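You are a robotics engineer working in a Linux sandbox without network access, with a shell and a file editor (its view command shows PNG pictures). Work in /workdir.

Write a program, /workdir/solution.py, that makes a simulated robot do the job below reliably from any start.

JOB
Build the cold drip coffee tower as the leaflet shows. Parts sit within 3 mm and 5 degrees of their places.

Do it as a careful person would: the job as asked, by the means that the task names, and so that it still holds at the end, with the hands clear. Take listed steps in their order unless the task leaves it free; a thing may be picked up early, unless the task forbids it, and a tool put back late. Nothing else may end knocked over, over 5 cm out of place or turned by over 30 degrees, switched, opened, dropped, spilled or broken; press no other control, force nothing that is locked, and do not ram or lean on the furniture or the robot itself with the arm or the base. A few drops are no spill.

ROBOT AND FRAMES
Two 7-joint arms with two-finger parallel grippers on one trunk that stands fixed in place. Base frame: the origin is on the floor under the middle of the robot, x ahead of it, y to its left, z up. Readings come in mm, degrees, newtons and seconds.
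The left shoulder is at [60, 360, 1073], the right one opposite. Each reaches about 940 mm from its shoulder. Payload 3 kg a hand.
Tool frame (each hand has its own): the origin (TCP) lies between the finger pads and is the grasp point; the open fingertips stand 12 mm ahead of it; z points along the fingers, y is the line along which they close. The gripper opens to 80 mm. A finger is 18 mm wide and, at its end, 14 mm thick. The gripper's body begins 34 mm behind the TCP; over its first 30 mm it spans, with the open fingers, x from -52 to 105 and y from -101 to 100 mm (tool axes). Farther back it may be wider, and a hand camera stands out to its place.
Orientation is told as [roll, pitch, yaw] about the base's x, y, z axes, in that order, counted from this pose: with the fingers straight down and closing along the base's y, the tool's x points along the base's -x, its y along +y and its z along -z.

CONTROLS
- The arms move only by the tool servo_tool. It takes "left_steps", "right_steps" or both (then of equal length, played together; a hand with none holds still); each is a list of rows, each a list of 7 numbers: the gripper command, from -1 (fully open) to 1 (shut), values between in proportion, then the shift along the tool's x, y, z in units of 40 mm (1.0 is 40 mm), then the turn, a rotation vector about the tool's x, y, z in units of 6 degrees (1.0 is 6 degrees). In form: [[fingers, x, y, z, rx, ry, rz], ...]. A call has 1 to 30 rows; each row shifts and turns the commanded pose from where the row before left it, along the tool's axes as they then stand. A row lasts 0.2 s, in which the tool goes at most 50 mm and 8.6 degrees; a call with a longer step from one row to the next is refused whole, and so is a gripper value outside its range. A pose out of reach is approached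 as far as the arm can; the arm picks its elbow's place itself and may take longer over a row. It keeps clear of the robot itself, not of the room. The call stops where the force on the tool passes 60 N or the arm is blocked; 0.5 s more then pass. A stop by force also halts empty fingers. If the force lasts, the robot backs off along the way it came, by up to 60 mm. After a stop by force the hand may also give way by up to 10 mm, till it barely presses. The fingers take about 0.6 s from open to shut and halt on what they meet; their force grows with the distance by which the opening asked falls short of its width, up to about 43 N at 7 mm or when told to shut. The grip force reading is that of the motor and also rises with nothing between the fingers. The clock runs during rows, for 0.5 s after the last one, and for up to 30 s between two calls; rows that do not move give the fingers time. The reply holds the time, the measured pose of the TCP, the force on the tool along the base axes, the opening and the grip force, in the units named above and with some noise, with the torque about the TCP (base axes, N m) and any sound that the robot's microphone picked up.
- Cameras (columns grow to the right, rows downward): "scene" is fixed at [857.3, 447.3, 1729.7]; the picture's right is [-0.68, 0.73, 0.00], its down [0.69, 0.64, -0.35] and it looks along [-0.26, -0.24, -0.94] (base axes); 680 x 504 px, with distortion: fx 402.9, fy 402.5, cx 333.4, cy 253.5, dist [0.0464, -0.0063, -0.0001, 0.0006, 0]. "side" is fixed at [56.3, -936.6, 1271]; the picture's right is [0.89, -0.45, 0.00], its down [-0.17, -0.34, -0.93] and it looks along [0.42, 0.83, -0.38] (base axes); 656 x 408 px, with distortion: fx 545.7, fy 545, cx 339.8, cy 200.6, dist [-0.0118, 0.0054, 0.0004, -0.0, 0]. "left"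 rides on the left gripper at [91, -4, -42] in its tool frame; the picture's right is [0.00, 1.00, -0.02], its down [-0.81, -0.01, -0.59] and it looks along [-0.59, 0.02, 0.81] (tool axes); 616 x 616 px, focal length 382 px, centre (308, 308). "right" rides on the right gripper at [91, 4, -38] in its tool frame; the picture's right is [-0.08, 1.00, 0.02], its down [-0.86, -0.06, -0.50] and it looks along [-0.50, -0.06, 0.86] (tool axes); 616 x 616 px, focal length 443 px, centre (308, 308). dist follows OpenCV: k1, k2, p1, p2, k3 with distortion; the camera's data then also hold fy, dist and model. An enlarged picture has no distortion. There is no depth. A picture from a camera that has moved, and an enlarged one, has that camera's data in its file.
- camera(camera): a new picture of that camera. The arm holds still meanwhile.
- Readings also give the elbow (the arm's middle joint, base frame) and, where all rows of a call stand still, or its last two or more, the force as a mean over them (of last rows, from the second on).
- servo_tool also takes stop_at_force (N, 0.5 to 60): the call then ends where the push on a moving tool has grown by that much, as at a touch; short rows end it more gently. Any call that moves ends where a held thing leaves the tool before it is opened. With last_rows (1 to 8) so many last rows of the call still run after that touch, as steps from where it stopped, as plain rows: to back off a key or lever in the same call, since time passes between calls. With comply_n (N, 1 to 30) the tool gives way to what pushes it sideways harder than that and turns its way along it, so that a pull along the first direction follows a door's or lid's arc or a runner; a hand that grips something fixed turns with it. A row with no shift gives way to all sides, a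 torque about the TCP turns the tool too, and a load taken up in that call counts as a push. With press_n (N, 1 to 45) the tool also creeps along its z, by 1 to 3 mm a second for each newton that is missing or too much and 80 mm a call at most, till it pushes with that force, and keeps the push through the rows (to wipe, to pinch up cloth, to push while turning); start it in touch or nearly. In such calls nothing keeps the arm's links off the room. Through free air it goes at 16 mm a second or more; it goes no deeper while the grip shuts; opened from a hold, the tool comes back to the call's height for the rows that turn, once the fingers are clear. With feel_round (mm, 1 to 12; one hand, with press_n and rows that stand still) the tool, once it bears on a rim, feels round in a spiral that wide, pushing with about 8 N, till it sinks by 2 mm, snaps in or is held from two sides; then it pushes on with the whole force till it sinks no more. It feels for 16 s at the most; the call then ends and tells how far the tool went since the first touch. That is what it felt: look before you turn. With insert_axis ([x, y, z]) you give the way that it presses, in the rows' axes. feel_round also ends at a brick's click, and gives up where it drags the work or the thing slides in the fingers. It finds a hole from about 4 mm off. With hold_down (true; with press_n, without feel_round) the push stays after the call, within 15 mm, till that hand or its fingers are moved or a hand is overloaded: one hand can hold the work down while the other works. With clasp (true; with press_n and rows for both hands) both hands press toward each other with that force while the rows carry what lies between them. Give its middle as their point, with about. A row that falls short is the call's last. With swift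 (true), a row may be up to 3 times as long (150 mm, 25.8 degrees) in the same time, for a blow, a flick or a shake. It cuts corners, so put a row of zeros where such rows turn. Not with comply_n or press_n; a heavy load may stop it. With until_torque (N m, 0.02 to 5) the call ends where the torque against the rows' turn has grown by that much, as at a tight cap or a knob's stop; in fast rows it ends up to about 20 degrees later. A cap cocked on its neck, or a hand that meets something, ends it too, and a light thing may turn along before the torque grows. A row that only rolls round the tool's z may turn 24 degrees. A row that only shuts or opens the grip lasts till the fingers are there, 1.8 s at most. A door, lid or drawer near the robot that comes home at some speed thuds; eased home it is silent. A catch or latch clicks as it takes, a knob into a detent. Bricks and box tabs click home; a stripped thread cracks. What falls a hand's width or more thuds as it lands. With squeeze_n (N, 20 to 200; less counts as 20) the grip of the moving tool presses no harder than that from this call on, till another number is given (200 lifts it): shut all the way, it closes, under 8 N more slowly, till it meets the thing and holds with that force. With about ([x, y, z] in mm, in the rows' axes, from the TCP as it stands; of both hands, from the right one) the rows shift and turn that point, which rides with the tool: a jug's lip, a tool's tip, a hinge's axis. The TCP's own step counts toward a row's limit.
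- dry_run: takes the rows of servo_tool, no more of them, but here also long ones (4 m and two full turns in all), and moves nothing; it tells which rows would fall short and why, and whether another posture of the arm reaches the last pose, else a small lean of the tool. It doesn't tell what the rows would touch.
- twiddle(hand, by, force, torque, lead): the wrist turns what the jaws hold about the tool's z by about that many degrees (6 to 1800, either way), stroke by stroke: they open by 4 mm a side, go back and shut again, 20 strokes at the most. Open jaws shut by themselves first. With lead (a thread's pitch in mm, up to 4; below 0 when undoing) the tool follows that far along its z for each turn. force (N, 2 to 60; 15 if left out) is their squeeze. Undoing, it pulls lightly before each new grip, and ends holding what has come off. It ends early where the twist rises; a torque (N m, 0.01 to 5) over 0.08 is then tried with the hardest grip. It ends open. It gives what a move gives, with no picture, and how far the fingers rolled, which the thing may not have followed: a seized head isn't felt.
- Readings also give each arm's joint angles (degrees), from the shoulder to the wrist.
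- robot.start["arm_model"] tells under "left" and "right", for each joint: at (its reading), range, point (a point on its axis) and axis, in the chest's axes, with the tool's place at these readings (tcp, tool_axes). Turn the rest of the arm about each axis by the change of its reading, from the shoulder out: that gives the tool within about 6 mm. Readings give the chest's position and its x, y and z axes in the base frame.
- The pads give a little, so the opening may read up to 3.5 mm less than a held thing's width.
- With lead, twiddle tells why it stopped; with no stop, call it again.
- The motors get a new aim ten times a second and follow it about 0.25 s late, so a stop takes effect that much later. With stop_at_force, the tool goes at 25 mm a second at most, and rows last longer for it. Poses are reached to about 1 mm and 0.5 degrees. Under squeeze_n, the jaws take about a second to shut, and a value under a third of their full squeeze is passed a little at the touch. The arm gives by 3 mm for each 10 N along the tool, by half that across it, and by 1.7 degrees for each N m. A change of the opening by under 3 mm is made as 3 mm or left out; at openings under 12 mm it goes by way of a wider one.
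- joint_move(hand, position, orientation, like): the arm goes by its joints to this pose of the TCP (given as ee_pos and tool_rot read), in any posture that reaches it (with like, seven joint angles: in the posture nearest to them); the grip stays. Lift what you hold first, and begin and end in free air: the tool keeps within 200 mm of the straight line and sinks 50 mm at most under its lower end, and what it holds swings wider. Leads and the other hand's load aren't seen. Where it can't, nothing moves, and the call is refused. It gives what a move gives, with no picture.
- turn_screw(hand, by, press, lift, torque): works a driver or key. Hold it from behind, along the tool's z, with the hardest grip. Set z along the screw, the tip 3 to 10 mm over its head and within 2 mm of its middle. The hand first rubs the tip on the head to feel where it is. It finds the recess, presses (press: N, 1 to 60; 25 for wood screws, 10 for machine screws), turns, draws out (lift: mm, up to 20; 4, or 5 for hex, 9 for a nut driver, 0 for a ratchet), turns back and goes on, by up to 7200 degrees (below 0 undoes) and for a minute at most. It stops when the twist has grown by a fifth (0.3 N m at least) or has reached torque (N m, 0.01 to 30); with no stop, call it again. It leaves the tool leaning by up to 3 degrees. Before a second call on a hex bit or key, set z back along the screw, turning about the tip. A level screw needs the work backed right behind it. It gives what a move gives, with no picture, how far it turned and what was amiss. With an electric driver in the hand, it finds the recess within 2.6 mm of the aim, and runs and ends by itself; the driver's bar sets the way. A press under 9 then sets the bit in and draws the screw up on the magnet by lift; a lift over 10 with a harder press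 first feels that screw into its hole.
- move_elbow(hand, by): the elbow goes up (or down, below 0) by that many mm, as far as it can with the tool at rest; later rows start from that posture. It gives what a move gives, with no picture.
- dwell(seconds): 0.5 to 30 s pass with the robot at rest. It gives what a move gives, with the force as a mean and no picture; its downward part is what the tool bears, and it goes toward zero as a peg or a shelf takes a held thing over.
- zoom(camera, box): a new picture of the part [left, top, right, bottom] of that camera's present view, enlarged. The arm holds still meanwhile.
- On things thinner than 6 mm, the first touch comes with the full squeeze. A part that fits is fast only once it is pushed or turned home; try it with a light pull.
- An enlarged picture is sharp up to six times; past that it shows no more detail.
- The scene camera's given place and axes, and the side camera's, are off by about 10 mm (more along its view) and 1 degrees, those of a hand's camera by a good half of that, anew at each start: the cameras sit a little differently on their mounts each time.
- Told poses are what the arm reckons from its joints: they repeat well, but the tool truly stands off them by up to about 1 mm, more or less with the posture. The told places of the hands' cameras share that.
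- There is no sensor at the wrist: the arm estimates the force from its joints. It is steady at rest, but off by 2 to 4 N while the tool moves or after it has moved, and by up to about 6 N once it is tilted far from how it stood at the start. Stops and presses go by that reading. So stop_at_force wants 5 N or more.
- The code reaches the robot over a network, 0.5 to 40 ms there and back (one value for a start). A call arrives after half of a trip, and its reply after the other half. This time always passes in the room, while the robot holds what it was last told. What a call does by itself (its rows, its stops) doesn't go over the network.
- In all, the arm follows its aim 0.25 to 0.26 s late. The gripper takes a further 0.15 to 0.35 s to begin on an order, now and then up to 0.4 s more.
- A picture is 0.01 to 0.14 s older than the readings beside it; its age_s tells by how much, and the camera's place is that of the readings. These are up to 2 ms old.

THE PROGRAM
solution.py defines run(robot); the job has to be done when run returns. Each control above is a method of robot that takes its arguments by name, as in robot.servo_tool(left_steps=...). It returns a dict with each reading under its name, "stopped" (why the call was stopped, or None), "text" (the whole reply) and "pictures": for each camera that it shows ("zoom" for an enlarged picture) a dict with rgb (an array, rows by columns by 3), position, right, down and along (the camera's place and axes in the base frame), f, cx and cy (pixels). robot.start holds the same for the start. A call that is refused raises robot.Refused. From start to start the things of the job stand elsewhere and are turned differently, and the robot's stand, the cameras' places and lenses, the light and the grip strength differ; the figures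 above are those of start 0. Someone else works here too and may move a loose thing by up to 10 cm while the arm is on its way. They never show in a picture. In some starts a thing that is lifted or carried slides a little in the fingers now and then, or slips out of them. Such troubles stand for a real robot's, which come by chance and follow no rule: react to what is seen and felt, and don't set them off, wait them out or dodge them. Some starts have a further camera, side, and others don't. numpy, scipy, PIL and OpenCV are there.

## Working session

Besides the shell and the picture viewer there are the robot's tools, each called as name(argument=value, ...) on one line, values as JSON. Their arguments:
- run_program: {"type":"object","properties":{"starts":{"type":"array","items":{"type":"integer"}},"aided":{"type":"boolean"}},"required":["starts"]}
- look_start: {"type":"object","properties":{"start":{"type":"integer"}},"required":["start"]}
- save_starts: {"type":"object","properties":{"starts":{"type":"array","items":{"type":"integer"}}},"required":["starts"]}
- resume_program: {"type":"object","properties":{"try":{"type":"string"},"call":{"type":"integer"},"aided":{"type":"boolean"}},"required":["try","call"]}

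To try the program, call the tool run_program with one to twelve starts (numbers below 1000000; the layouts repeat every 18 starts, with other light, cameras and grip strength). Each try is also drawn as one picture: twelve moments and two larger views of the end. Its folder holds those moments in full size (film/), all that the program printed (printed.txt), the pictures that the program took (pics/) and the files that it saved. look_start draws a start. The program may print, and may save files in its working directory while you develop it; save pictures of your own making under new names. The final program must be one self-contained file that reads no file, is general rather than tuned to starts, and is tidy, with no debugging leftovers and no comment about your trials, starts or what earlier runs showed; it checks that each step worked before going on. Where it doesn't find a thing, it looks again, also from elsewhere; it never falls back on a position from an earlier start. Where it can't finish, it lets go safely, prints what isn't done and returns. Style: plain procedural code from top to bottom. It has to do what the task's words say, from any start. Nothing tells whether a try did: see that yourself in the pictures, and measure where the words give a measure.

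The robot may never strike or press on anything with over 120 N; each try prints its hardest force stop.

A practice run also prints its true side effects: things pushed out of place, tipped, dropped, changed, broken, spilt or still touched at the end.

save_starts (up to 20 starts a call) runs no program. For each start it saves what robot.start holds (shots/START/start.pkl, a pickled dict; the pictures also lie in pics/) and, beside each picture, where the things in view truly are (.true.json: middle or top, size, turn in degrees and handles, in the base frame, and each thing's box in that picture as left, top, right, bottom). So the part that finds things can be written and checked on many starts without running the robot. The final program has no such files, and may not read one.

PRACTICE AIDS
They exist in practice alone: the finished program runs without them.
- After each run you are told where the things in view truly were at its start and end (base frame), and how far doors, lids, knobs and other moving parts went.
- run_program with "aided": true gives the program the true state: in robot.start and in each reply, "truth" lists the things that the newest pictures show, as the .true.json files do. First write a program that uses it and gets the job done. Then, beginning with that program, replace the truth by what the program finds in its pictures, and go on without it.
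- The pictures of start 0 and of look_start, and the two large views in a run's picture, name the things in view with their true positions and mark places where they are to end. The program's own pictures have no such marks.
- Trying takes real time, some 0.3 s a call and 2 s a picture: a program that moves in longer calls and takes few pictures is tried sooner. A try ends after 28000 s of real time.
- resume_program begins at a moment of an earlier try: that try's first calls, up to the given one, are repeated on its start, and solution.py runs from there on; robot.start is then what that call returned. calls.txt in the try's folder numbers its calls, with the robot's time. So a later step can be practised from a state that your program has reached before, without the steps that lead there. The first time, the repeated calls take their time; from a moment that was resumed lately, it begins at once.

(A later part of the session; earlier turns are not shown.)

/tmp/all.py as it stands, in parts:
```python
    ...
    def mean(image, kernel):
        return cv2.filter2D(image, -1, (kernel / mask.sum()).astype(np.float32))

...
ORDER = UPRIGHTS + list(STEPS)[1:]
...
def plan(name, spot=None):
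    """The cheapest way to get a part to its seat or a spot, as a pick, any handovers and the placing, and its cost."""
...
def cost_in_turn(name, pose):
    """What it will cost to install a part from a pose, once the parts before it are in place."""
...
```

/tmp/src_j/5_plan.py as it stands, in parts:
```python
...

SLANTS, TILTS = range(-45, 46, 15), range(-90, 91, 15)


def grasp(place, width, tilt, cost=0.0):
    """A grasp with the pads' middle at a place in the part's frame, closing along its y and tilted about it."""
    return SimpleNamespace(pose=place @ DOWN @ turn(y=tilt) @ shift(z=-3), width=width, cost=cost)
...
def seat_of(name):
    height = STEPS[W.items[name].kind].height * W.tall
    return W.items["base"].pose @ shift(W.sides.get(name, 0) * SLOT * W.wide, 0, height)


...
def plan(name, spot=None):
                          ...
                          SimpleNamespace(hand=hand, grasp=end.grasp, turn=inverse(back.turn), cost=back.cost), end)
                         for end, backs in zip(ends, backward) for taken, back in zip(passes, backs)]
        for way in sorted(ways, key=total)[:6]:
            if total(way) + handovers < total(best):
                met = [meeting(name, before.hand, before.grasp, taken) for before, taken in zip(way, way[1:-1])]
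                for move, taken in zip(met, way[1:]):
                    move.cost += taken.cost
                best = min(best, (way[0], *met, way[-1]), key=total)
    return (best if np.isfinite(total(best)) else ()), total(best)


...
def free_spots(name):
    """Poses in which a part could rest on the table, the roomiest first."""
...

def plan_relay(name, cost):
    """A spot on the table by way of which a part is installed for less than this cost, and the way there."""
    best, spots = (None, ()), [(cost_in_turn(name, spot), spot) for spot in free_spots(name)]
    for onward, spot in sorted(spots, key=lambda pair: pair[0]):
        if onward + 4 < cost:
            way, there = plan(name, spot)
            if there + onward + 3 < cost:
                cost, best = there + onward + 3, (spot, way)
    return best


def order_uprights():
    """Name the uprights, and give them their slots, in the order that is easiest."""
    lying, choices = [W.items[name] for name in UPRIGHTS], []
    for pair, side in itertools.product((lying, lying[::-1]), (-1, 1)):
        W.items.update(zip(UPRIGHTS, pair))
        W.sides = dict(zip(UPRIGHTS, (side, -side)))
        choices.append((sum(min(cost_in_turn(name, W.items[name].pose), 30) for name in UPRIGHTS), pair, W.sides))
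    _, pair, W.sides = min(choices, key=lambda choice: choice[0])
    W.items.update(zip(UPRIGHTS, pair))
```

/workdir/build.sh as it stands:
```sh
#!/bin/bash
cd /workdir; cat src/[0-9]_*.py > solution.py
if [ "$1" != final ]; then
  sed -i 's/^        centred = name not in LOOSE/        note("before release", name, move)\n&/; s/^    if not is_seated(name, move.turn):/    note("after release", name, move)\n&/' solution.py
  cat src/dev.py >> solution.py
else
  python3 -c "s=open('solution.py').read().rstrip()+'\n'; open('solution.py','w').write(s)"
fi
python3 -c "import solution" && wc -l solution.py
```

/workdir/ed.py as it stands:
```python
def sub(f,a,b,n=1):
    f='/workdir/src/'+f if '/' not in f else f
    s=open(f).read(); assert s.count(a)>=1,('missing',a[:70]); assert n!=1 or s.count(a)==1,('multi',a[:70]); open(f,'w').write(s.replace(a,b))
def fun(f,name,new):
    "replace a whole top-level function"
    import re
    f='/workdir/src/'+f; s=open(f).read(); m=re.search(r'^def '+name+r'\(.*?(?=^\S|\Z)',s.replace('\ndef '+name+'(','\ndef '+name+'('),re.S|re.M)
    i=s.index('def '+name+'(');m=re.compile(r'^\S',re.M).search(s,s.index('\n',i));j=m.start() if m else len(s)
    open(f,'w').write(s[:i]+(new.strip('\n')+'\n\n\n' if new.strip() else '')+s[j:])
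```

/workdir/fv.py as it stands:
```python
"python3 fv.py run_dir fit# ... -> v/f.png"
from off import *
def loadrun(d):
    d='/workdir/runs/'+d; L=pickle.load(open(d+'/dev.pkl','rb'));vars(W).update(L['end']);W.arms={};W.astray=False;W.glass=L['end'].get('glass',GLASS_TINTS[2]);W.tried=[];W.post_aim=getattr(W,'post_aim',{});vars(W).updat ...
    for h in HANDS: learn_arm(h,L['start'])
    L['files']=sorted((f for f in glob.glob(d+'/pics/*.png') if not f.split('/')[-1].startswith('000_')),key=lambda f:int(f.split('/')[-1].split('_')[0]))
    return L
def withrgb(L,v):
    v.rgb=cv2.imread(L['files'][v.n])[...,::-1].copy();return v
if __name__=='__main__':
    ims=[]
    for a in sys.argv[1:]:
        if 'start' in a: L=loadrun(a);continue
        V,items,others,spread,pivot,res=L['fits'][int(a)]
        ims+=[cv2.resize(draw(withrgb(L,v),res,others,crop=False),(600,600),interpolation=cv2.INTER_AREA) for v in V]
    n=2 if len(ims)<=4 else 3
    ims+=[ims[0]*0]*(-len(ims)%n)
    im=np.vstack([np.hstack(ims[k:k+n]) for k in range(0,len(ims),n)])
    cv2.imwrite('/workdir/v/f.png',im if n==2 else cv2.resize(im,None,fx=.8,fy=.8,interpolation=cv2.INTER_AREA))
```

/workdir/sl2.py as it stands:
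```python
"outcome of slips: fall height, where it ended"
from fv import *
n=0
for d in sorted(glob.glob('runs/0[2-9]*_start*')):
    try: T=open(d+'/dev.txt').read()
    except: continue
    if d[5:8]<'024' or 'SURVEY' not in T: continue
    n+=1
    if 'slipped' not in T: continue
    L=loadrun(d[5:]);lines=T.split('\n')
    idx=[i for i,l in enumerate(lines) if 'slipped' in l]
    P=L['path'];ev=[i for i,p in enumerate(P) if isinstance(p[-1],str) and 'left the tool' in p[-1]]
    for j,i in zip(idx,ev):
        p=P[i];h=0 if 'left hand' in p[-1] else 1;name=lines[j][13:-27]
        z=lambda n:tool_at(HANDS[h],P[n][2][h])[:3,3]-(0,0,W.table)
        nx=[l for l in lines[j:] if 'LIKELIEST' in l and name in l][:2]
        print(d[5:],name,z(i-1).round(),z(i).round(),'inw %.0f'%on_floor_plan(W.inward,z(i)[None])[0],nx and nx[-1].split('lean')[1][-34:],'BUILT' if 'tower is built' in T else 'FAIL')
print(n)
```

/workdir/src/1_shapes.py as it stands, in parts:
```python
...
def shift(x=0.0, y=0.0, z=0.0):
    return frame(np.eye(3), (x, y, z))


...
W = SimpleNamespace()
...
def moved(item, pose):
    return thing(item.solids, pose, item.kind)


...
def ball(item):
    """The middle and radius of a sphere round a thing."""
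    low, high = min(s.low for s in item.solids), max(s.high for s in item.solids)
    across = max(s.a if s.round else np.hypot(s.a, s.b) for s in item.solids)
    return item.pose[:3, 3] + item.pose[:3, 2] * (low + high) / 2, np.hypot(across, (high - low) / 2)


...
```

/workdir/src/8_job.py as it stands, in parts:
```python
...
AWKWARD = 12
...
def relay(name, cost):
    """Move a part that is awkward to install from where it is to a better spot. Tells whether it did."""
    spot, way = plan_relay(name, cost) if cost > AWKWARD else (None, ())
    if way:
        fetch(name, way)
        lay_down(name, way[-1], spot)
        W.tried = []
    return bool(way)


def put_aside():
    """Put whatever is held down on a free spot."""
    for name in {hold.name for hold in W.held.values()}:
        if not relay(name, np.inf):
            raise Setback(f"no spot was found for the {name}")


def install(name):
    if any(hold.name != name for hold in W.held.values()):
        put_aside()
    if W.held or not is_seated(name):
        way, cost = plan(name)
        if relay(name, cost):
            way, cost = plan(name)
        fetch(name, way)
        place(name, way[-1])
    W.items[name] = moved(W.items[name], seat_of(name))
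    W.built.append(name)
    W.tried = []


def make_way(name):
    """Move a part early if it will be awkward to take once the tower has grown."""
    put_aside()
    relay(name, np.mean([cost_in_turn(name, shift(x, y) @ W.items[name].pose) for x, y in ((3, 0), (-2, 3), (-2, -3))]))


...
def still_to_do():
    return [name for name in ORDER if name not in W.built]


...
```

View /workdir/runs/042_start202/film.png

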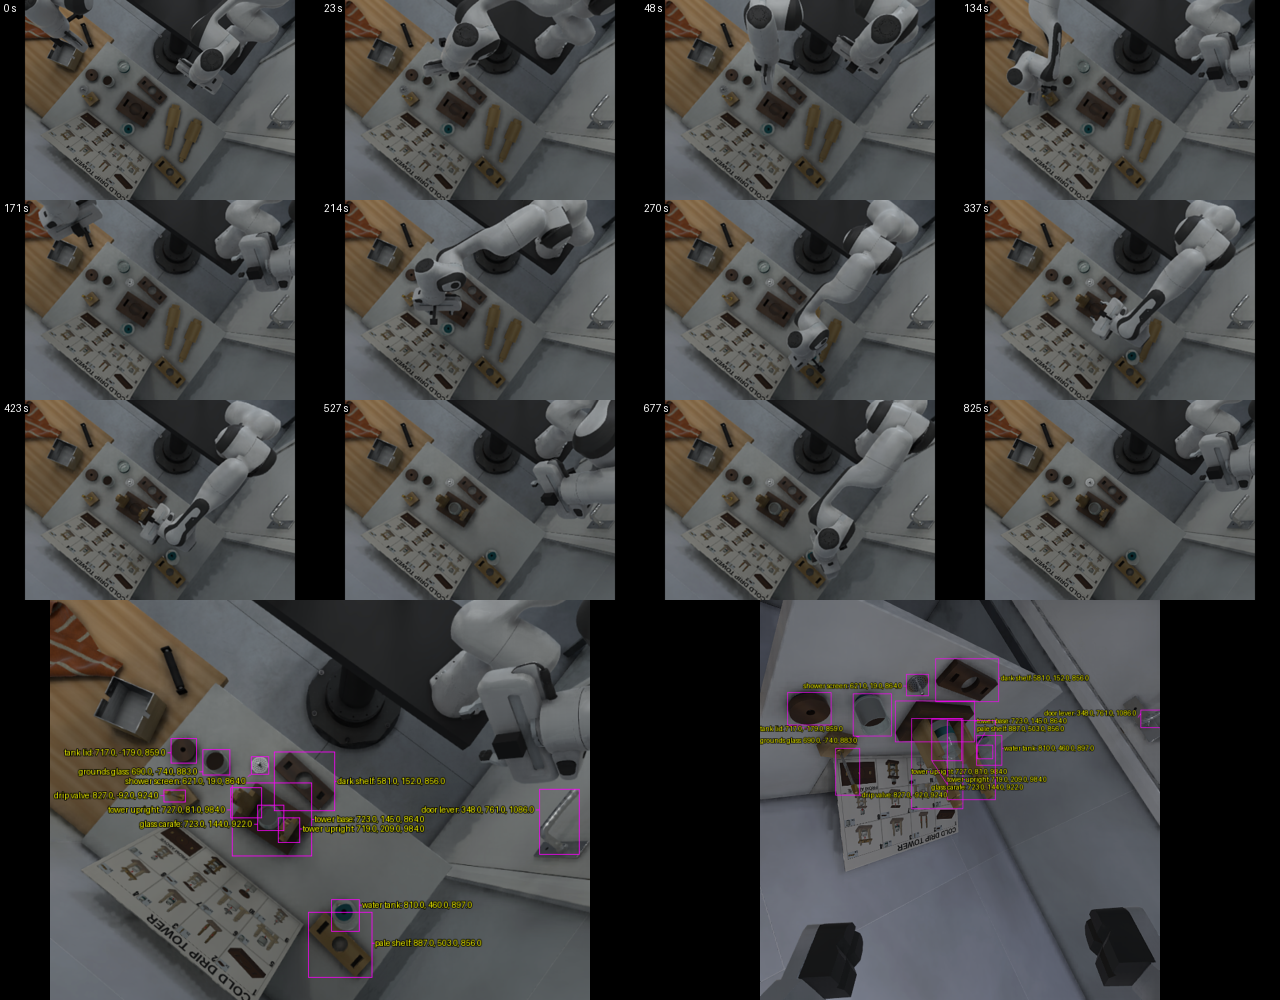

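```bash
cd /workdir && cat > t30.py <<'EOF'
from fv import *
import time
L=loadrun('042_start202')
print({k:ball(v)[0].round().tolist() for k,v in W.items.items()})
t=time.time(); w,c=plan('pale shelf'); print('now',c,time.time()-t)
items=dict(W.items)
for k in list(items):
    if k in W.built or k=='pale shelf': continue
    W.items={a:b for a,b in items.items() if a!=k}
    t=time.time(); print('without',k,plan('pale shelf')[1],time.time()-t)
W.items=items
for i in (0,2,3):
    st=L['states'][i]; vars(W).update(st[3]); print(st[0],st[1],{k:ball(v)[0].round().tolist() for k,v in W.items.items()})
    print({n:round(cost_in_turn(n,W.items[n].pose),1) for n in ORDER})
EOF
export OMP_NUM_THREADS=1; python3 t30.py
```

```text
{'base': [722.0, 145.0, 864.0], 'first upright': [726.0, 81.0, 985.0], 'second upright': [719.0, 209.0, 985.0], 'pale shelf': [887.0, 502.0, 857.0], 'dark shelf': [581.0, 152.0, 857.0], 'valve holder': [826.0, -92.0, 864.0], 'tank lid': [717.0, -179.0, 859.0], 'grounds glass': [689.0, -74.0, 883.0], 'water tank': [810.0, 460.0, 897.0], 'carafe': [722.0, 145.0, 923.0], 'shower screen': [620.0, 20.0, 864.0], 'drip valve': [826.0, -92.0, 924.0]}
now inf 0.24570107460021973
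without dark shelf inf 0.24740123748779297
without valve holder inf 0.25031352043151855
without tank lid inf 0.24018406867980957
without grounds glass inf 0.24430537223815918
without water tank 8.7988390454125 1.1272835731506348
without shower screen inf 0.2547454833984375
without drip valve inf 0.25614380836486816
pick shower screen {'base': [723.0, 143.0, 864.0], 'first upright': [683.0, 364.0, 856.0], 'second upright': [685.0, 491.0, 856.0], 'pale shelf': [886.0, 502.0, 857.0], 'dark shelf': [581.0, 152.0, 857.0], 'valve holder': [826.0, -92.0, 864.0], 'tank lid': [717.0, -179.0, 859.0], 'grounds glass': [689.0, -74.0, 883.0], 'water tank': [837.0, 177.0, 897.0], 'carafe': [572.0, -55.0, 896.0], 'shower screen': [811.0, -169.0, 864.0], 'drip valve': [826.0, -92.0, 924.0]}
{'first upright': 2.2, 'second upright': 2.0, 'carafe': 2.5, 'pale shelf': 9.0, 'grounds glass': 1.9, 'shower screen': 17.8, 'dark shelf': 2.8, 'water tank': inf, 'drip valve': 3.1, 'tank lid': 5.9}
pick water tank {'base': [723.0, 143.0, 864.0], 'first upright': [683.0, 364.0, 856.0], 'second upright': [685.0, 491.0, 856.0], 'pale shelf': [886.0, 502.0, 857.0], 'dark shelf': [581.0, 152.0, 857.0], 'valve holder': [826.0, -92.0, 864.0], 'tank lid': [717.0, -179.0, 859.0], 'grounds glass': [689.0, -74.0, 883.0], 'water tank': [837.0, 177.0, 897.0], 'carafe': [572.0, -55.0, 896.0], 'shower screen': [620.0, 20.0, 864.0], 'drip valve': [826.0, -92.0, 924.0]}
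{'first upright': 2.2, 'second upright': 2.0, 'carafe': 2.5, 'pale shelf': 8.8, 'grounds glass': 1.9, 'shower screen': 4.2, 'dark shelf': 2.8, 'water tank': inf, 'drip valve': 3.1, 'tank lid': 5.9}
pick water tank {'base': [723.0, 143.0, 864.0], 'first upright': [683.0, 364.0, 856.0], 'second upright': [685.0, 491.0, 856.0], 'pale shelf': [886.0, 502.0, 857.0], 'dark shelf': [581.0, 152.0, 857.0], 'valve holder': [826.0, -92.0, 864.0], 'tank lid': [717.0, -179.0, 859.0], 'grounds glass': [689.0, -74.0, 883.0], 'water tank': [836.0, 174.0, 897.0], 'carafe': [572.0, -55.0, 896.0], 'shower screen': [620.0, 20.0, 864.0], 'drip valve': [826.0, -92.0, 924.0]}
{'first upright': 2.2, 'second upright': 2.0, 'carafe': 2.5, 'pale shelf': 9.1, 'grounds glass': 1.9, 'shower screen': 4.2, 'dark shelf': 2.8, 'water tank': inf, 'drip valve': 3.1, 'tank lid': 5.9}
```

```bash
cd /workdir && cp -r src /tmp/src_k && grep -n "cost_in_turn\|plan(" src/*.py && cat > e.py <<'EOF'
from ed import *
fun('5_plan.py','cost_in_turn','''def cost_in_turn(name, poses):
    """What it will cost to install a part once those before it are in place, with some parts moved to these poses."""
    items, held = W.items, W.held
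    poses = {**poses, **{key: seat_of(key) for key in ORDER[:ORDER.index(name)]}}
    W.items, W.held = {**items, **{key: moved(items[key], pose) for key, pose in poses.items()}}, {}
    cost = plan(name)[1]
    W.items, W.held = items, held
    return cost


def hindrance(name, spot):
    """How much harder a part on a spot makes it to install the parts before it. At worst it has to move again."""
    extra = [cost_in_turn(key, {name: spot}) - cost_in_turn(key, {name: GONE})
             for key in ORDER[:ORDER.index(name)] if key not in W.built]
    return np.clip(sum(extra), 0, 20)
''')
fun('5_plan.py','plan_relay','''def plan_relay(name, cost):
    """A spot on the table by way of which a part is installed for less than this cost, and the way there."""
    best, spots = (None, ()), [(cost_in_turn(name, {name: spot}), spot) for spot in free_spots(name)]
    for onward, spot in sorted(spots, key=lambda pair: pair[0]):
        if onward + 4 < cost:
            way, there = plan(name, spot)
            if way and there + onward + 3 < cost:
                total = there + onward + 3 + hindrance(name, spot)
                if total < cost:
                    cost, best = total, (spot, way)
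    return best
''')
sub('5_plan.py','min(cost_in_turn(name, W.items[name].pose), 30)','min(cost_in_turn(name, {}), 30)')
sub('5_plan.py','return (best if np.isfinite(total(best)) else ()), total(best)','return (best if np.isfinite(total(best)) else ()), min(total(best), HOPELESS)')
sub('5_plan.py','''SLANTS, TILTS = range(-45, 46, 15), range(-90, 91, 15)
''','''SLANTS, TILTS = range(-45, 46, 15), range(-90, 91, 15)

# The cost of a step for which no way is found, and a pose in which a part is in nobody's way.
HOPELESS, GONE = 100, shift(z=-1000)
''')
sub('8_job.py','''    relay(name, np.mean([cost_in_turn(name, shift(x, y) @ W.items[name].pose) for x, y in ((3, 0), (-2, 3), (-2, -3))]))''',
'''    nearby = [shift(x, y) @ W.items[name].pose for x, y in ((3, 0), (-2, 3), (-2, -3))]
    relay(name, np.mean([cost_in_turn(name, {name: pose}) for pose in nearby]))''')
sub('8_job.py','''def install(name):''','''def unblock(name, cost):
    """Move a later part aside if it makes this one awkward to install. Tells whether it found one."""
    for key in still_to_do()[1:] if cost > AWKWARD else ():
        if cost_in_turn(name, {key: GONE}) + AWKWARD < cost:
            relay(key, HOPELESS)
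            return True
    return False


def install(name):''')
sub('8_job.py','''        if relay(name, cost):
            way, cost = plan(name)''','''        if relay(name, cost) or unblock(name, cost):
            way, cost = plan(name)''')
EOF
cat ed.py; python3 e.py && ./build.sh && cat off.py | head -30
```

```text
src/4_arms.py:203:def on_floor_plan(chart, points):
src/4_arms.py:214:        spare = np.maximum(on_floor_plan(chart, spheres), overhead) - spheres[..., 3]
src/4_arms.py:224:    return np.maximum(70 - on_floor_plan(W.inward, middles), 0) / 45 + fall * (1 + 2 * over_glass)
src/5_plan.py:252:def plan(name, spot=None):
src/5_plan.py:295:def cost_in_turn(name, pose):
src/5_plan.py:300:    cost = plan(name)[1]
src/5_plan.py:311:    to_edge = (on_floor_plan(W.inward, spheres) - spheres[..., 3]).min(axis=1)
src/5_plan.py:322:    best, spots = (None, ()), [(cost_in_turn(name, spot), spot) for spot in free_spots(name)]
src/5_plan.py:325:            way, there = plan(name, spot)
src/5_plan.py:337:        choices.append((sum(min(cost_in_turn(name, W.items[name].pose), 30) for name in UPRIGHTS), pair, W.sides))
src/7_sight.py:236:    inward = on_floor_plan(W.inward, np.array([ball(seen.items[0])[0] for seen in fits]))
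src/8_job.py:217:        way, cost = plan(name)
src/8_job.py:219:            way, cost = plan(name)
src/8_job.py:230:    relay(name, np.mean([cost_in_turn(name, shift(x, y) @ W.items[name].pose) for x, y in ((3, 0), (-2, 3), (-2, -3))]))
def sub(f,a,b,n=1):
    f='/workdir/src/'+f if '/' not in f else f
    s=open(f).read(); assert s.count(a)>=1,('missing',a[:70]); assert n!=1 or s.count(a)==1,('multi',a[:70]); open(f,'w').write(s.replace(a,b))
def fun(f,name,new):
    "replace a whole top-level function"
    import re
    f='/workdir/src/'+f; s=open(f).read(); m=re.search(r'^def '+name+r'\(.*?(?=^\S|\Z)',s.replace('\ndef '+name+'(','\ndef '+name+'('),re.S|re.M)
    i=s.index('def '+name+'(');m=re.compile(r'^\S',re.M).search(s,s.index('\n',i));j=m.start() if m else len(s)
    open(f,'w').write(s[:i]+(new.strip('\n')+'\n\n\n' if new.strip() else '')+s[j:])
2255 solution.py
import glob,pickle,time,sys
import tools
from tools import truth,mont
exec(compile(''.join(open(f).read() for f in sorted(glob.glob('/workdir/src/[0-9]_*.py'))),'/tmp/all.py','exec'))
open('/tmp/all.py','w').write(''.join(open(f).read() for f in sorted(glob.glob('/workdir/src/[0-9]_*.py'))))
np.set_printoptions(suppress=True,precision=2,linewidth=200,legacy='1.25')
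NAMES={'base':'tower base','upright':'tower upright','carafe':'glass carafe'}
def boot(s):
    st=W.reply=pickle.load(open(f'/workdir/shots/{s}/start.pkl','rb'));W.arms={};W.astray=False;W.glass=GLASS_TINTS[2];W.held={};W.table=0;W.post_aim={};W.tried=[]
    W.random=np.random.default_rng(0);W.trim={h:np.zeros(13) for h in HANDS}
    for h in HANDS: learn_arm(h,st)
    W.told_mount={h:inverse(tool_now(h))@camera_pose(st['pictures'][h]) for h in HANDS}
def load(s):
    boot(s);V=[]
    for l in pickle.load(open(f'/workdir/runs/00{8 if s==5 else 7}_start{s}/log.pkl','rb')):
        if l['tag']=='over': W.reply=l['r'];V.append(make_view(l['pic'],l['h']))
    return V
def draw(view,items,others=(),k=2,crop=True,gain=None):
    e=expected_edges(view,items,others)
    im=np.clip(view.rgb[...,::-1]*(gain or 150/W.white[view.camera].mean()),0,255).astype(np.uint8)
    lo,hi=np.zeros(2,int),np.array(im.shape[1::-1])
    if crop and len(e.points):
        c=(e.pixels.min(0)+e.pixels.max(0))/2;r=np.ptp(e.pixels,axis=0).max()/2+14
        lo=np.maximum(c-r,0).astype(int);hi=np.minimum(c+r,hi).astype(int)
    im=im[lo[1]:hi[1],lo[0]:hi[0]];k=900/max(im.shape[:2]);im=cv2.resize(im,None,fx=k,fy=k,interpolation=cv2.INTER_CUBIC)
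    if len(e.points):
        o,c=edge_offsets(edge_strengths(view,e,6))
        for p,oo,cc in zip(e.pixels,o,c):
            cv2.circle(im,tuple(np.rint((p-lo+.5)*k-.5).astype(int).tolist()),2,(0,255,0) if cc and abs(oo)<1.5 else (0,0,255),-1)
    return im
```

```bash
cd /workdir && cat src/7_sight.py src/6_moves.py
```

```text
# ---------------------------------------------------------------------------------------------
# Keeping track of where things are
# ---------------------------------------------------------------------------------------------

# The left hand's survey poses, which the right hand mirrors: x, y, height, roll, pitch and yaw.
SURVEY = [(540, 300, 0, 0, 5, 15), (690, 300, -20, 5, 14, 0), (670, 280, -30, 15, 0, -65),
          (540, 70, 0, 0, -18, 0), (620, 80, -20, 0, 12, 0), (620, -10, -30, -20, 0, 55)]

# How far a part may have moved in the fingers, and the share of its edges from which a thing counts as seen.
PLAY = [1.6, 0.5, 1.6, 0.8, 2.5, 0.8]
SEEN = 0.35


def swing_to(hand, position, orientation):
    tool = frame(Rotation.from_euler("xyz", orientation, degrees=True).as_matrix(), position) @ DOWN
    angles = angles_now(hand)[None]
    for _ in range(2):
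        angles = solve(hand, tool[None], angles, ease=0.3)[0]
    swing(hand, angles[0])


def aim_scene_camera():
    """Find the table's colour in the scene camera, and that camera's true pose from the parts that it shows."""
    parts = kit_without()
    middles = np.array([ball(item)[0] for item in parts])
    view = look("scene")
    table = W.random.dirichlet(np.full(len(parts), 0.2), (60, 60)) @ middles
    colours, seen = plan_layers([view], on_level(table[..., :2], W.table), lambda view: view.rgb)
    W.white["scene"] = np.median(colours[seen > 0], axis=0)
    pivot = shift(*middles.mean(axis=0))
    for spread in ([14, 14, 12, 0.3, 0.3, 0.8], [3, 3, 8, 0.8, 0.8, 0.3]):
        seen = max((fit([view], parts, [], spread, pivot) for _ in range(2)), key=lambda result: result.share)
        W.scene = view.pose = inverse(motion_of(seen.change, pivot)) @ view.pose


def aim_post_camera(hand):
    """Find from the parts that it shows how a hand's camera is truly aimed at its post."""
    view = look(hand)
    seen = fit([view], kit_without(), [], [1, 1, 1, 0.4, 0.4, 0.3], view.pose)
    W.post_aim[hand] = inverse(motion_of(seen.change * (seen.share > SEEN), view.pose))


def distance_to(mask):
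    """Signed distances on the floor plan to the marked cells."""
    if not mask.any():
        return np.full(mask.shape, 1000.0)
    return FLOOR_CELL * (ndimage.distance_transform_edt(~mask) - ndimage.distance_transform_edt(mask))


def chart_room(views):
    """Chart the patch that the kit covers, the doubtful room beside and behind it, and any coloured clutter."""
    kit, ground = kit_without(), on_level(FLOOR_PLAN, W.table + 50)
    edges = np.vstack([rim_points(item, 10) for item in kit])[:, :2]
    rim = ConvexHull(edges).equations
    W.inward = -(FLOOR_PLAN @ rim[:, :2].T + rim[:, 2]).max(axis=2)
    furnished = FLOOR_PLAN[..., 0] > edges[:, 0].min()
    front = np.cumsum(W.inward > 0, axis=0) < (W.inward > 0).any(axis=0)
    W.to_doubt = distance_to(furnished & ~front & (W.inward < -50))
    layers, seen = plan_layers(views, ground)
    for view, free in zip(views, seen):
        eye = view.pose[:3, 3]
        bare = (render(kit + [W.leaflet], eye, unit(ground.reshape(-1, 3) - eye))[1] == 1).all(axis=1)
        free *= ndimage.binary_erosion(bare.reshape(free.shape))
    coloured = plan_picture(length(layers[..., 1:]) > 0.14 + 0.3 * layers[..., 0], seen) > 0.5
    W.to_clutter = distance_to(furnished & ~front & ndimage.binary_opening(coloured, np.ones((2, 2))))


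def match_glass(views):
    """Set the tint of the glass to the one with which the views show the water tank best."""
    merits = []
    for tint in GLASS_TINTS:
        W.glass = tint
        merits.append(merit(locate(views, "water tank", [], 0)))
    W.glass = GLASS_TINTS[np.argmax(merits)]


def survey():
    """Look over the table with both hands, and find the kit and what stands round it. Lists the parts in doubt."""
    height, views = np.mean([tool_now(hand)[2, 3] for hand in HANDS]) + 90, []
    swing_to("right", (400, -330, height), (0, 0, 0))
    for hand, side in SIDES.items():
        set_opening(hand, 54)
        for x, y, z, roll, pitch, yaw in SURVEY:
            swing_to(hand, (x, 80 + side * y, height + z), (side * roll, pitch, side * yaw))
            command("dwell", seconds=0.6)
            views.append(look(hand))
        swing_to(hand, (400, side * 330, height), (0, 0, 0))
    marks = calibrate(views)
    find_table(views)
    measure_kit(views)
    match_glass(views)
    W.leaflet = find_leaflet(marks)
    doubtful = []
    for name in ["base", *UPRIGHTS, "pale shelf", "dark shelf", "valve holder", "tank lid", "grounds glass",
                 "water tank", "carafe", "shower screen"]:
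        kind = "upright" if name in UPRIGHTS else name
        seen = locate(views, kind, kit_without(), RESTS[kind][0])
        W.items[name] = seen.items[0]
        if seen.share < SEEN:
            doubtful.append(name)
    W.items["drip valve"] = part("drip valve", W.items["valve holder"].pose @ shift(z=4 * W.tall))
    chart_room(views)
    W.fixtures = [W.leaflet, *room_limits()]
    choose_posts()
    for hand in HANDS:
        travel(hand, W.post[hand])
    command("dwell", seconds=0.6)
    aim_scene_camera()
    for hand in HANDS:
        aim_post_camera(hand)
    return doubtful


def misfit(name, pose):
    """How far a part's middle is from where it would be in a pose, and by what angle it is turned from it."""
    item = W.items[name]
    angle = lean(inverse(pose) @ item.pose) if item.solids[0].round else length(turn_between(pose, item.pose))
    return length(ball(item)[0] - ball(moved(item, pose))[0]), angle


def correct(names, motion):
    """Move what is believed of things."""
    W.items.update({name: moved(W.items[name], motion @ W.items[name].pose) for name in names})
    for hand, hold in W.held.items():
        hold.pose = inverse(W.items[hold.name].pose) @ tool_now(hand)


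def refit(views, name, spread, pivot=None, beyond=0.0):
    """Set a part where the views show it, if that is beyond so much from where it was. Tells whether they do."""
    seen = best_fit(views, [W.items[name]], kit_without(name), spread, pivot)
    if seen.share > SEEN and max(misfit(name, seen.items[0].pose)) >= beyond:
        correct([name], seen.items[0].pose @ inverse(W.items[name].pose))
    return seen.share > SEEN


def is_missed(fits):
    """Whether views that should show a thing plainly do not."""
    counts = [seen.count for seen in fits]
    return sum(counts) > 80 and np.average([seen.share for seen in fits], weights=counts) < SEEN


def sight_joint(name, hand):
    """Measure a part against the tower with all three cameras.

    Each camera is a little off, so a view is trusted mainly for how the two lie to each other in it.
    """
    item, step = W.items[name], STEPS[W.items[name].kind]
    gate = seat_of(name) @ shift(z=step.gates[-1] * W.tall * (over_seat(name) > 8))
    middle, across = ball(item)[0], max(max(solid.a, solid.b) for solid in item.solids)
    spot, radius = (middle + gate[:3, 3]) / 2, length(middle - gate[:3, 3]) / 2 + max(across, 35) + 30
    views = [look(camera, spot, radius) for camera in (hand, other(hand), "scene")]
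    pivot, play = (tool_now(hand), PLAY) if hand in W.held else (shift(*middle), [2.5] * 6)
    refit(views, name, play, pivot, beyond=3)
    mates = [key for key in W.built if W.items[key].kind in step.mates and key != name]
    normal, pull = np.diag(np.r_[2, 2, 0.7, 0.01, 0.01, 1.5, play, [0.7] * 3, [2.0] * 6] ** -2.0), np.zeros(21)
    pull[2] = normal[2, 2] * (W.table - W.items["base"].pose[2, 3])
    for body, (label, names, centre, spread) in enumerate((("tower", mates, gate, [3, 3, 2, 0, 0, 1.5]),
                                                           (name, [name], pivot, [2.2, 2.2, 2.2, 1.5, 1.5, 1]))):
        fits = [fit([view], [W.items[key] for key in names], kit_without(*names), spread, centre) for view in views]
        if is_missed(fits) and not (body and hand in W.held):
            raise Setback(f"the {label} is not where it should be")
        for number in np.flatnonzero([seen.share > SEEN and seen.count > 15 for seen in fits]):
            seen, mix = fits[number], np.eye(6, 21, 6 * body)
            mix[:3, 12 + 3 * number:15 + 3 * number] = centre[:3, :3].T
            ray = np.r_[(inverse(centre) @ views[number].pose)[:3, 3], 0, 0, 0]
            doubt = np.eye(6) * (0.2 / seen.share) ** 2 + np.outer(ray, ray) * 0.012 ** 2
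            soften = mix.T @ np.linalg.inv(np.eye(6) + seen.normal[:6, :6] @ doubt)
            normal, pull = normal + soften @ seen.normal[:6, :6] @ mix, pull + soften @ seen.pull[:6]
    change = np.linalg.solve(normal, pull)
    correct([key for key in W.built if key != name], motion_of(change[:6], gate))
    correct([name], motion_of(change[6:12], pivot))


def sight_tower():
    """Set the tower where the free cameras show it, and list the parts of it that they miss in their places."""
    stand_back()
    base = W.items["base"]
    views = [look(camera, base.pose[:3, 3] + 150 * UP, 240) for camera in (*HANDS, "scene") if camera not in W.held]
    seen = best_fit(views, [W.items[name] for name in W.built], kit_without(*W.built), sliding("base", 3, 2))
    if seen.share > SEEN:
        correct(W.built, seen.items[0].pose @ inverse(base.pose))
    return [name for name in W.built
            if is_missed([fit([view], [W.items[name]], kit_without(name), [1.2] * 6) for view in views])]


def stand_back():
    """Take the empty hands to their posts, and open them so that their cameras see past the fingers."""
    for hand in sorted(HANDS, key=lambda hand: -tool_now(hand)[2, 3]):
        if hand not in W.held:
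            travel(hand, W.post[hand])
            set_opening(hand, 80)


def look_at(spot, earlier):
    """A view of a spot by an empty hand, from a side from which the earlier views do not show it."""
    hand = max((hand for hand in HANDS if hand not in W.held), key=lambda hand: SIDES[hand] * (spot[1] - 50))
    if not W.held:
        travel(other(hand), W.post[other(hand)])
    eyes = spot + W.random.uniform(260, 340, (300, 1)) * unit(W.random.normal((-0.3, 0, 1), (0.45, 0.55, 0), (300, 3)))
    sides, obstacles = unit(eyes - spot), surroundings() + robot_now(other(hand))
    stale = sum(np.exp(-4 * length(sides - unit(view.pose[:3, 3] - spot)) ** 2) for view in earlier)
    in_front = [item for item in obstacles if length(ball(item)[0] - spot) > 20]
    hidden = np.isfinite(render(in_front, spot + 10 * UP, sides)[0])
    angles = viewpoint(hand, eyes, spot, lambda _: 4 * stale + 6 * hidden, obstacles)
    if angles is not None:
        travel(hand, angles)
        command("dwell", seconds=0.5)
    return look(hand)


def squared(name, item):
    """A part in the pose, of those that look alike, that is nearest to its seat's or has a level y axis."""
    if item.solids[0].round and 20 < lean(item.pose) < 160:
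        level = unit(np.cross(UP, item.pose[:3, 2]))
        return moved(item, frame(np.c_[np.cross(level, item.pose[:3, 2]), level, item.pose[:3, 2]], item.pose[:3, 3]))
    alike = item.pose @ symmetries(item.kind, 1)
    return moved(item, min(alike, key=lambda pose: length(turn_between(seat_of(name), pose))))


def is_another(item, others):
    """Whether the fit of a glass part has landed on another one, since they look much alike."""
    return is_glass(item) and any(is_glass(known) and length(ball(known)[0] - ball(item)[0]) < 38 for known in others)


def likeliest(views, name, guesses, spot):
    """The best fit of a part near a guessed pose or a spot, or anywhere on the table, perhaps leaning on something."""
    item, others = W.items[name], kit_without(name)
    views = [masked(view, others + [W.leaflet]) for view in views]
    starts = [locate(views, item.kind, others, side) for side in RESTS[item.kind]]
    starts += [fit(views, [moved(item, pose)], others, [spread] * 6) for pose in guesses for spread in (2, 8)]
    if item.solids[0].round and not RESTS[item.kind][0]:
        standing = swept(views, moved(item, shift(*spot) @ resting(item.kind).pose), 120)
        starts.append(fit(views, [standing], others, sliding(item.kind, 3, 0)))
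    fits = [fit(views, start.items, others, [1.5] * 6) for start in starts]
    merits = [merit(seen) * (not is_another(seen.items[0], others)) for seen in fits]
    inward = on_floor_plan(W.inward, np.array([ball(seen.items[0])[0] for seen in fits]))
    return fits[np.argmax(merits * np.exp(np.minimum(inward, 0) / 500))]


def first_guesses(name):
    """Where a part may be besides lying on the table: in its seat or holder, or where it was unless in mid air."""
    item = W.items[name]
    if name in ORDER and length((item.pose - seat_of(name))[:2, 3]) < 60:
        return [item.pose, seat_of(name)]
    guesses = [item.pose] if under_table(item) > -35 else []
    return guesses + [W.items["valve holder"].pose @ shift(z=4 * W.tall)] * (name == "drip valve")


def has_stayed(name, item):
    """Whether a fit shows a built part upright and as low as before, which it can only be in its seat."""
    off = inverse(W.items[name].pose) @ item.pose
    return name in W.built[1:] and length(off[:3, 3] * (0.4, 0.4, 1)) < 3 and lean(off) < 4


def search(name):
    """Look for a part round where it was last, and then all over the table, until it is clearly seen."""
    item, views, guesses, lead = W.items[name], [look("scene")], first_guesses(name), []
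    spots = [ball(item)[0][:2]] * 2 + [W.random.choice(FLOOR_PLAN[W.inward > 0]) for _ in range(5)]
    for spot in spots:
        views.append(look_at(np.r_[spot, W.table + 20], views))
        glimpsed = likeliest(views[:1] + views[1:][-3:], name, guesses + lead, spot).items[0]
        views.append(look_at(ball(glimpsed)[0], views))
        seen = likeliest(views[:1] + views[-2:], name, guesses + [glimpsed.pose], ball(glimpsed)[0][:2])
        found, lead = seen.items[0], [seen.items[0].pose]
        if seen.share > 0.2 and has_stayed(name, glimpsed) and has_stayed(name, found):
            return
        if seen.share > 0.5 and seen.count > 60 and length(ball(found)[0] - ball(glimpsed)[0]) < 80:
            pose = shift(z=max(under_table(found), 0)) @ (squared(name, found) if name in ORDER else found).pose
            return correct(W.built if name == "base" else [name], pose @ inverse(item.pose))
    raise Setback(f"the {name} is nowhere to be seen")


# ---------------------------------------------------------------------------------------------
# Moving and looking
# ---------------------------------------------------------------------------------------------

class Setback(Exception):
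    """A step went wrong in a way that another attempt may mend."""


def command(control, **arguments):
    """Run a control, keep its readings and move held parts along. Tells whether it was stopped."""
    W.reply = getattr(W.robot, control)(**arguments)
    stopped = W.reply["stopped"] or ""
    for hand, hold in W.held.items():
        W.items[hold.name] = moved(W.items[hold.name], tool_now(hand) @ inverse(hold.pose))
        if W.reply[hand + "_gripper_width"] < 1 or "left the tool" in stopped:
            raise Setback(f"the {W.held.pop(hand).name} slipped out of the fingers")
    return bool(stopped) or "leant on" in W.reply["text"]


def set_opening(hand, opening):
    W.grip[hand] = float(np.clip(1 - opening / 40, -1, 1))
    command("servo_tool", **{hand + "_steps": [[W.grip[hand], 0, 0, 0, 0, 0, 0]] * 4})


def glide(hand, target, step=12.0, force=None):
    """Move the tool straight to a pose, by so much a row. Tells whether it met something on the way."""
    start = tool_now(hand)
    way, spin = target[:3, 3] - start[:3, 3], turn_between(start, target)
    count = int(max(length(way) / step, length(spin) / 2)) + 1
    rows = [np.r_[W.grip[hand], way @ (start @ turn(*spin * k / count))[:3, :3] / count / 40, spin / count / 6].tolist()
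            for k in range(count)]
    guard = {"stop_at_force": force} if force else {}
    return any(command("servo_tool", **{hand + "_steps": rows[k:k + 30]}, **guard) for k in range(0, count, 30))


def settle(hand, target):
    """Bring the tool exactly to a pose close by. The joints stick and slip, so each correction is a partial one."""
    for _ in range(6):
        tool = tool_now(hand)
        way, spin = target[:3, 3] - tool[:3, 3], turn_between(tool, target)
        if length(way * (1, 1, 0.4)) < 0.3 and length(spin) < 0.2:
            break
        share = 1.0 if length(way) > 1.2 or length(spin) > 0.7 else 0.6
        glide(hand, shift(*share * way) @ tool @ turn(*share * spin), 4)


def feel_down(hand):
    """Press a held part lightly on the rim on which it has landed, and feel round for the opening."""
    command("servo_tool", **{hand + "_steps": [[W.grip[hand], 0, 0, 0, 0, 0, 0]] * 5}, press_n=8, feel_round=4,
            insert_axis=(-UP @ tool_now(hand)[:3, :3]).tolist())


def swing(hand, angles, halvings=3):
    """Move an arm by its joints to a posture, in shorter stages where the robot refuses. Tells if it was stopped."""
    tool = tool_at(hand, angles)
    with warnings.catch_warnings():
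        warnings.simplefilter("ignore")  # At a pitch of 90 degrees, any split between roll and yaw will do.
        orientation = Rotation.from_matrix((tool @ DOWN)[:3, :3]).as_euler("xyz", degrees=True)
    try:
        return command("joint_move", hand=hand, position=tool[:3, 3].tolist(), orientation=orientation.tolist(),
                       like=angles.tolist())
    except W.robot.Refused:
        if not halvings:
            return glide(hand, tool, 5, force=10)
        return any(swing(hand, stage, halvings - 1) for stage in ((angles_now(hand) + angles) / 2, angles))


def travel(hand, goal):
    """Take an arm through free air to a posture."""
    obstacles = surroundings(*(hold.name for hold in W.held.values() if hold.hand == hand)) + robot_now(other(hand))
    for _ in range(5):
        if is_at(hand, goal):
            return
        for angles in find_route(hand, goal, obstacles):
            before = angles_now(hand)
            if swing(hand, angles):
                swing(hand, before)
                raise Setback("the arm was stopped on its way")
    raise Setback("there is no free route")


def look(camera, spot=None, radius=None):
    """A view from a camera: all that it sees, or enlarged to a sphere round a spot."""
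    lens, whole = W.lens[camera], spot is None
    size = np.array(lens["rgb"].shape[1::-1])
    if not whole:
        local = apply(inverse(tool_now(camera) @ mount(camera) if camera in HANDS else W.scene), [spot])[0]
        local[2] = max(local[2], 1)
        half = max(lens["f"] * radius * length(local) / local[2] ** 2, size[0] / 12)
        middle = np.clip(lens["f"] * local[:2] / local[2] + (lens["cx"], lens["cy"]), half, size - half)
        whole = half > 0.45 * size.min()
    if whole and camera in HANDS:
        return make_view(W.robot.camera(camera=camera)["pictures"][camera], camera)
    corners = np.r_[0, 0, size] if whole else np.r_[middle - half, middle + half].astype(int)
    return make_view(W.robot.zoom(camera=camera, box=corners.tolist())["pictures"]["zoom"], camera)


def viewpoint(hand, eyes, spot, dislike, obstacles):
    """The best posture in which a hand's camera looks from one of the eye points at a spot, or None."""
    along = unit(spot - eyes)
    right = unit(np.cross(W.random.normal(size=eyes.shape), along))
    cameras = np.array([frame(np.c_[x, np.cross(z, x), z], eye) for x, z, eye in zip(right, along, eyes)])
    tools = cameras @ turn(x=-6) @ inverse(mount(hand))
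    costs, angles = judge_paths(hand, tools[:, None], np.full(len(tools), 80.0), obstacles)
    costs = costs + dislike(tools[:, :3, 3])
    return angles[costs.argmin()] if np.isfinite(costs.min()) else None


def choose_posts():
    """For each hand, a posture out of the way from which it watches the tower."""
    tower = W.items["base"].pose[:3, 3] + 170 * UP
    for hand, side in zip(HANDS, (1, -1)):
        def in_the_way(places):
            return (np.maximum(380 - length((places - tower)[:, :2]), 0) / 40 + np.maximum(places[:, 0] - 380, 0) / 100
                    + np.maximum(330 - side * places[:, 1], 0) / 100)

        eyes = W.random.uniform((280, 220, W.table + 280), (500, 440, W.table + 480), (400, 3)) * (1, side, 1)
        W.post[hand] = viewpoint(hand, eyes, tower, in_the_way, surroundings())


def room_limits():
    """The robot's own stand, and the left side of the room beyond the kit: a wall, a door and its lever."""
    wall = shift(400, max(530, 150 + max(ball(item)[0][1] for item in W.items.values())))
    stand = [thing([drum(110, 600, 1180)], shift(60, side * 360)) for side in (-1, 1)]
    return stand + [thing([box(90, 120, 0, 1900), box(190, 520, 0, 760)], shift()),
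                    *(thing([box(900, 100, 0, 2000)], wall @ turn(z=skew) @ shift(y=100)) for skew in (0, 6)),
                    thing([box(130, 60, 190, 380)], wall @ shift(z=W.table))]
```

```bash
cd /workdir && cat > e.py <<'EOF'
from ed import *
sub('8_job.py','''            relay(key, HOPELESS)
''','''            put_aside()
            relay(key, np.inf)
''')
EOF
python3 e.py && ./build.sh && cat > t30.py <<'EOF'
from fv import *
import off
L=loadrun('042_start202')
t=time.time(); w,c=plan('pale shelf'); print('now',c,time.time()-t)
for key in still_to_do()[1:]: print(key, cost_in_turn('pale shelf',{key:GONE}))
h0=off.hindrance
def h(name,spot):
    r=h0(name,spot); print('   hind',spot[:2,3],r); return r
off.hindrance=h
t=time.time(); s,w=plan_relay('water tank',np.inf); print(s[:3,3],len(w),time.time()-t)
for i in (0,2,3):
    st=L['states'][i]; vars(W).update(st[3]); print(st[0],st[1])
    t=time.time(); s,w=plan_relay(st[1],100 if i else 17.8); print(s is not None and s[:3,3],len(w),time.time()-t)
EOF
export OMP_NUM_THREADS=1; python3 t30.py
```

```text
2256 solution.py
now 100 0.2650575637817383
grounds glass 100
shower screen 100
dark shelf 100
water tank 8.79883904541249
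drip valve 100
tank lid 100
   hind [750. 320.] 0.27614995168798195
[750.   320.   848.48] 2 9.345624923706055
pick shower screen
False 0 9.205734968185425
pick water tank
   hind [810. 460.] 20.0
   hind [840. 370.] 2.3235786234477587
   hind [720.   0.] 0.7434425011310966
   hind [730. 310.] 6.683673770810635
   hind [770. 320.] 3.3234458660176123
   hind [810. 290.] 0.0
[810.   290.   848.48] 2 51.860280990600586
pick water tank
   hind [710.   0.] 0.5327323767429268
[710.     0.   848.48] 2 12.241654872894287
```

```bash
cd /workdir && for s in 195 198; do echo == $s; grep -v "fit#\|check" runs/042_start$s/dev.txt | grep -B14 -A3 "screen slipped" | cut -c1-200; done; python3 sl2.py 2>/dev/null | tail -30
```

```text
== 195
   swing l 551.9 [ 641.  229. 1151.] [  8.   7.   2.  97.   9.  78. -77.] dq 4 w 15.9  
   swing l 553.4 [564.  82. 907.] [  17.   19.    9.  120.   18.   44. -107.] dq 3 w 15.9  
   glide l 557.2 pick [ -2.6  -5.  -54.1] left [ 0.7 -0.1  0.4] 0.3 dF [-0.8 -0.7  0.3] w 15.9 
   glide l 560.4 pick [  0.   -1.8 -25.5] left [-0.5 -0.2 -0.5] 0.3 dF [ 1.4 -0.4  0.3] w 15.9 
   opening l 0.0 6.8
   grip shower screen 7.0 6.8 27.8 True
   glide l 565.0 pick [ 0.  0. 50.] left [-0.1  0.4  0.1] 0.1 dF [-0.7  0.5 -2.4] w 6.8 
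PLACE shower screen l[0,0,34 t15 v w6]3.7 t 565.0 state 14 call 351
   swing l 567.0 [625. 190. 997.] [   7.   13.    6.  113.   16.   58. -110.] dq 0 w 6.8  
   swing l 568.9 [ 628.  324. 1124.] [  -2.    5.    1.  105.   15.   76. -113.] dq 1 w 6.8  
   swing l 570.8 [ 699.  315. 1129.] [  6.   9.  -6. 101.  15.  62. -62.] dq 4 w 6.8  
   joint [ 15.8   9.7 129.1] -> [ 15.6   8.8 127.5] lean 0.3
   ! servo_tool 573.3 heard: thud stopped in row 4 (left hand): the held thing left the tool; the commanded pose is now the measured one
   glide l 578.2 place [-11.9  17.2 102.2] left [ 0.5 -0.6 -0.7] 0.0 dF [-1.3 -0.9 -3.3] w 0.0 
Setback: the shower screen slipped out of the fingers
   swing l 579.6 [ 573.  436. 1218.] [ -8. -11.  -8. 112.  24.  77. -42.] dq 1 w 0.0  
   swing l 580.9 [ 454.  481. 1205.] [-17. -28. -15. 132.  34.  80. -25.] dq 2 w 0.0  
   swing l 582.9 [ 360.  469. 1183.] [-26. -45. -21. 152.  45.  83.  -7.] dq 1 w 0.0  
== 198
   opening r 16.0 15.5
   swing r 586.9 [ 683.   46. 1070.] [30. 32.  4. 75.  1. 65. -8.] dq 1 w 15.5  
   swing r 588.6 [761. -23. 938.] [27. 47. -0. 70. -6. 57. 33.] dq 0 w 15.5  
   swing r 590.5 [ 803. -105.  801.] [ 24.  61.  -5.  64. -13.  49.  75.] dq 1 w 15.5  
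   glide r 594.4 pick [ 11.2  -6.7 -52. ] left [-0.1  0.3 -0.1] 0.3 dF [ 0.5 -0.6 -1.4] w 15.5 
   glide r 597.6 pick [  1.8  -0.8 -25.4] left [-0.5 -1.  -0.4] 0.5 dF [ 0.1 -0.8 -0.7] w 15.5 
   opening r 0.0 5.8
   grip shower screen 6.4 5.8 65.6 True
   glide r 602.5 pick [ 0.  0. 50.] left [-0.1  0.2  0.8] 0.0 dF [ 0.9 -0.4 -0.6] w 5.8 
PLACE shower screen r[0,0,32 t15 v w6]4.1 t 602.5 state 15 call 393
   swing r 603.9 [813. -32. 907.] [27. 59. -4. 53. -9. 59. 53.] dq 0 w 5.8  
   swing r 605.1 [ 781.   35. 1044.] [31. 51. -1. 48. -7. 68. 32.] dq 3 w 5.8  
   swing r 606.5 [ 749.   58. 1022.] [29. 45.  4. 62. -3. 60.  4.] dq 3 w 5.8  
   ! joint_move 608.3 stopped (right hand): the held thing left the tool; the commanded pose is now the measured one
Setback: the shower screen slipped out of the fingers
   opening l 80.0 79.9
   swing r 611.4 [ 704.    8. 1044.] [ 23.  29.   7.  85.   5.  54. -26.] dq 2 w 0.0  
   swing r 612.5 [ 691.  -63. 1081.] [ 19.  20.   4.  93.  10.  56. -28.] dq 1 w 0.0  
030_start111 carafe [635. -27. 135.] [700. -24. 163.] inw 117  90 ([674.0, -125.0, 784.0], 91) BUILT
033_start129 grounds glass [ 603. -266.  107.] [ 656. -247.  209.] inw 73  90 ([650.0, -223.0, 782.0], 90) FAIL
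034_start147 pale shelf [733. 227.  65.] [744. 229.  73.] inw 114  7 ([767.0, 211.0, 769.0], 7) BUILT
034_start147 shower screen [ 703. -337.   87.] [ 791. -295.  179.] inw 83  0 ([720.0, -234.0, 769.0], 0) BUILT
035_start146 pale shelf [556. 155.  16.] [556. 154.  43.] inw 45  1 ([569.0, 118.0, 770.0], 0) BUILT
035_start150 shower screen [645. 190. 288.] [640. 227. 297.] inw 127  127 ([114.0, 139.0, 57.0], 126) FAIL
035_start151 drip valve [850. -75. 133.] [850. -75. 169.] inw 71  1 ([856.0, -77.0, 810.0], 0) FAIL
035_start151 tank lid [ 622. -256.  194.] [ 638. -161.  458.] inw 64  7 ([273.0, 254.0, 9.0], 0) FAIL
035_start152 water tank [ 667. -188.  124.] [ 714. -130.  175.] inw 76  91 ([619.0, -229.0, 836.0], 91) BUILT
035_start156 pale shelf [895. 288.  64.] [889. 283.  82.] inw 41  0 ([893.0, 241.0, 725.0], 0) BUILT
035_start156 tank lid [ 763. -235.   21.] [ 763. -233.   64.] inw 30  0 ([760.0, -237.0, 727.0], 0) BUILT
035_start158 second upright [813. 332.  18.] [812. 332.  35.] inw 17  90 ([827.0, 262.0, 723.0], 90) FAIL
035_start158 shower screen [769. -41. 266.] [711.  54. 284.] inw 145  7 ([667.0, 13.0, 728.0], 129) FAIL
035_start160 second upright [656. 385.  15.] [657. 385.  58.] inw 115  90 ([678.0, 386.0, 846.0], 90) BUILT
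035_start160 pale shelf [773. 385.  92.] [679. 369. 133.] inw 136  0 ([712.0, 343.0, 848.0], 0) BUILT
035_start160 pale shelf [710. 343.  13.] [710. 343.  44.] inw 167  0 ([711.0, 343.0, 848.0], 0) BUILT
038_start163 grounds glass [646. -10. 129.] [690. -23. 156.] inw 129  0 ([686.0, -20.0, 668.0], 0) BUILT
038_start165 first upright [768. 375.  14.] [768. 376.  47.] inw 31  90 ([812.0, 342.0, 759.0], 90) BUILT
038_start169 drip valve [749. 212. 217.] [750. 169. 288.] inw 154  93 ([814.0, 112.0, 745.0], 92) BUILT
041_start173 shower screen [703.  25.  80.] [713. -23. 228.] inw 99  127 ([725.0, -60.0, 797.0], 50) BUILT
041_start173 water tank [726. -42. 294.] [756. 164. 378.] inw 115  90 ([813.0, 348.0, 802.0], 90) BUILT
041_start197 pale shelf [582. 121.  11.] [582. 120.  41.] inw 40  1 ([578.0, 51.0, 833.0], 0) BUILT
041_start197 tank lid [ 596. -180.  145.] [ 665. -125.  250.] inw 121  1 ([657.0, -128.0, 836.0], 0) BUILT
042_start195 shower screen [698. 317. 334.] [699. 315. 318.] inw 147  1 ([711.0, 301.0, 977.0], 0) BUILT
042_start196 pale shelf [710. 395. 151.] [684. 388. 165.] inw 127  1 ([718.0, 405.0, 848.0], 0) BUILT
042_start198 carafe [634. 219.  78.] [633. 219. 107.] inw 115  1 ([650.0, 220.0, 731.0], 0) BUILT
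042_start198 shower screen [749.  58. 331.] [706.  76. 316.] inw 170  3 ([720.0, 96.0, 859.0], 0) BUILT
042_start202 water tank [836. 179.  86.] [837. 180. 134.] inw 52  0 ([836.0, 175.0, 897.0], 0) FAIL
042_start202 second upright [665. 486.  15.] [665. 487.  50.] inw 40  90 ([684.0, 491.0, 855.0], 90) FAIL
136
```

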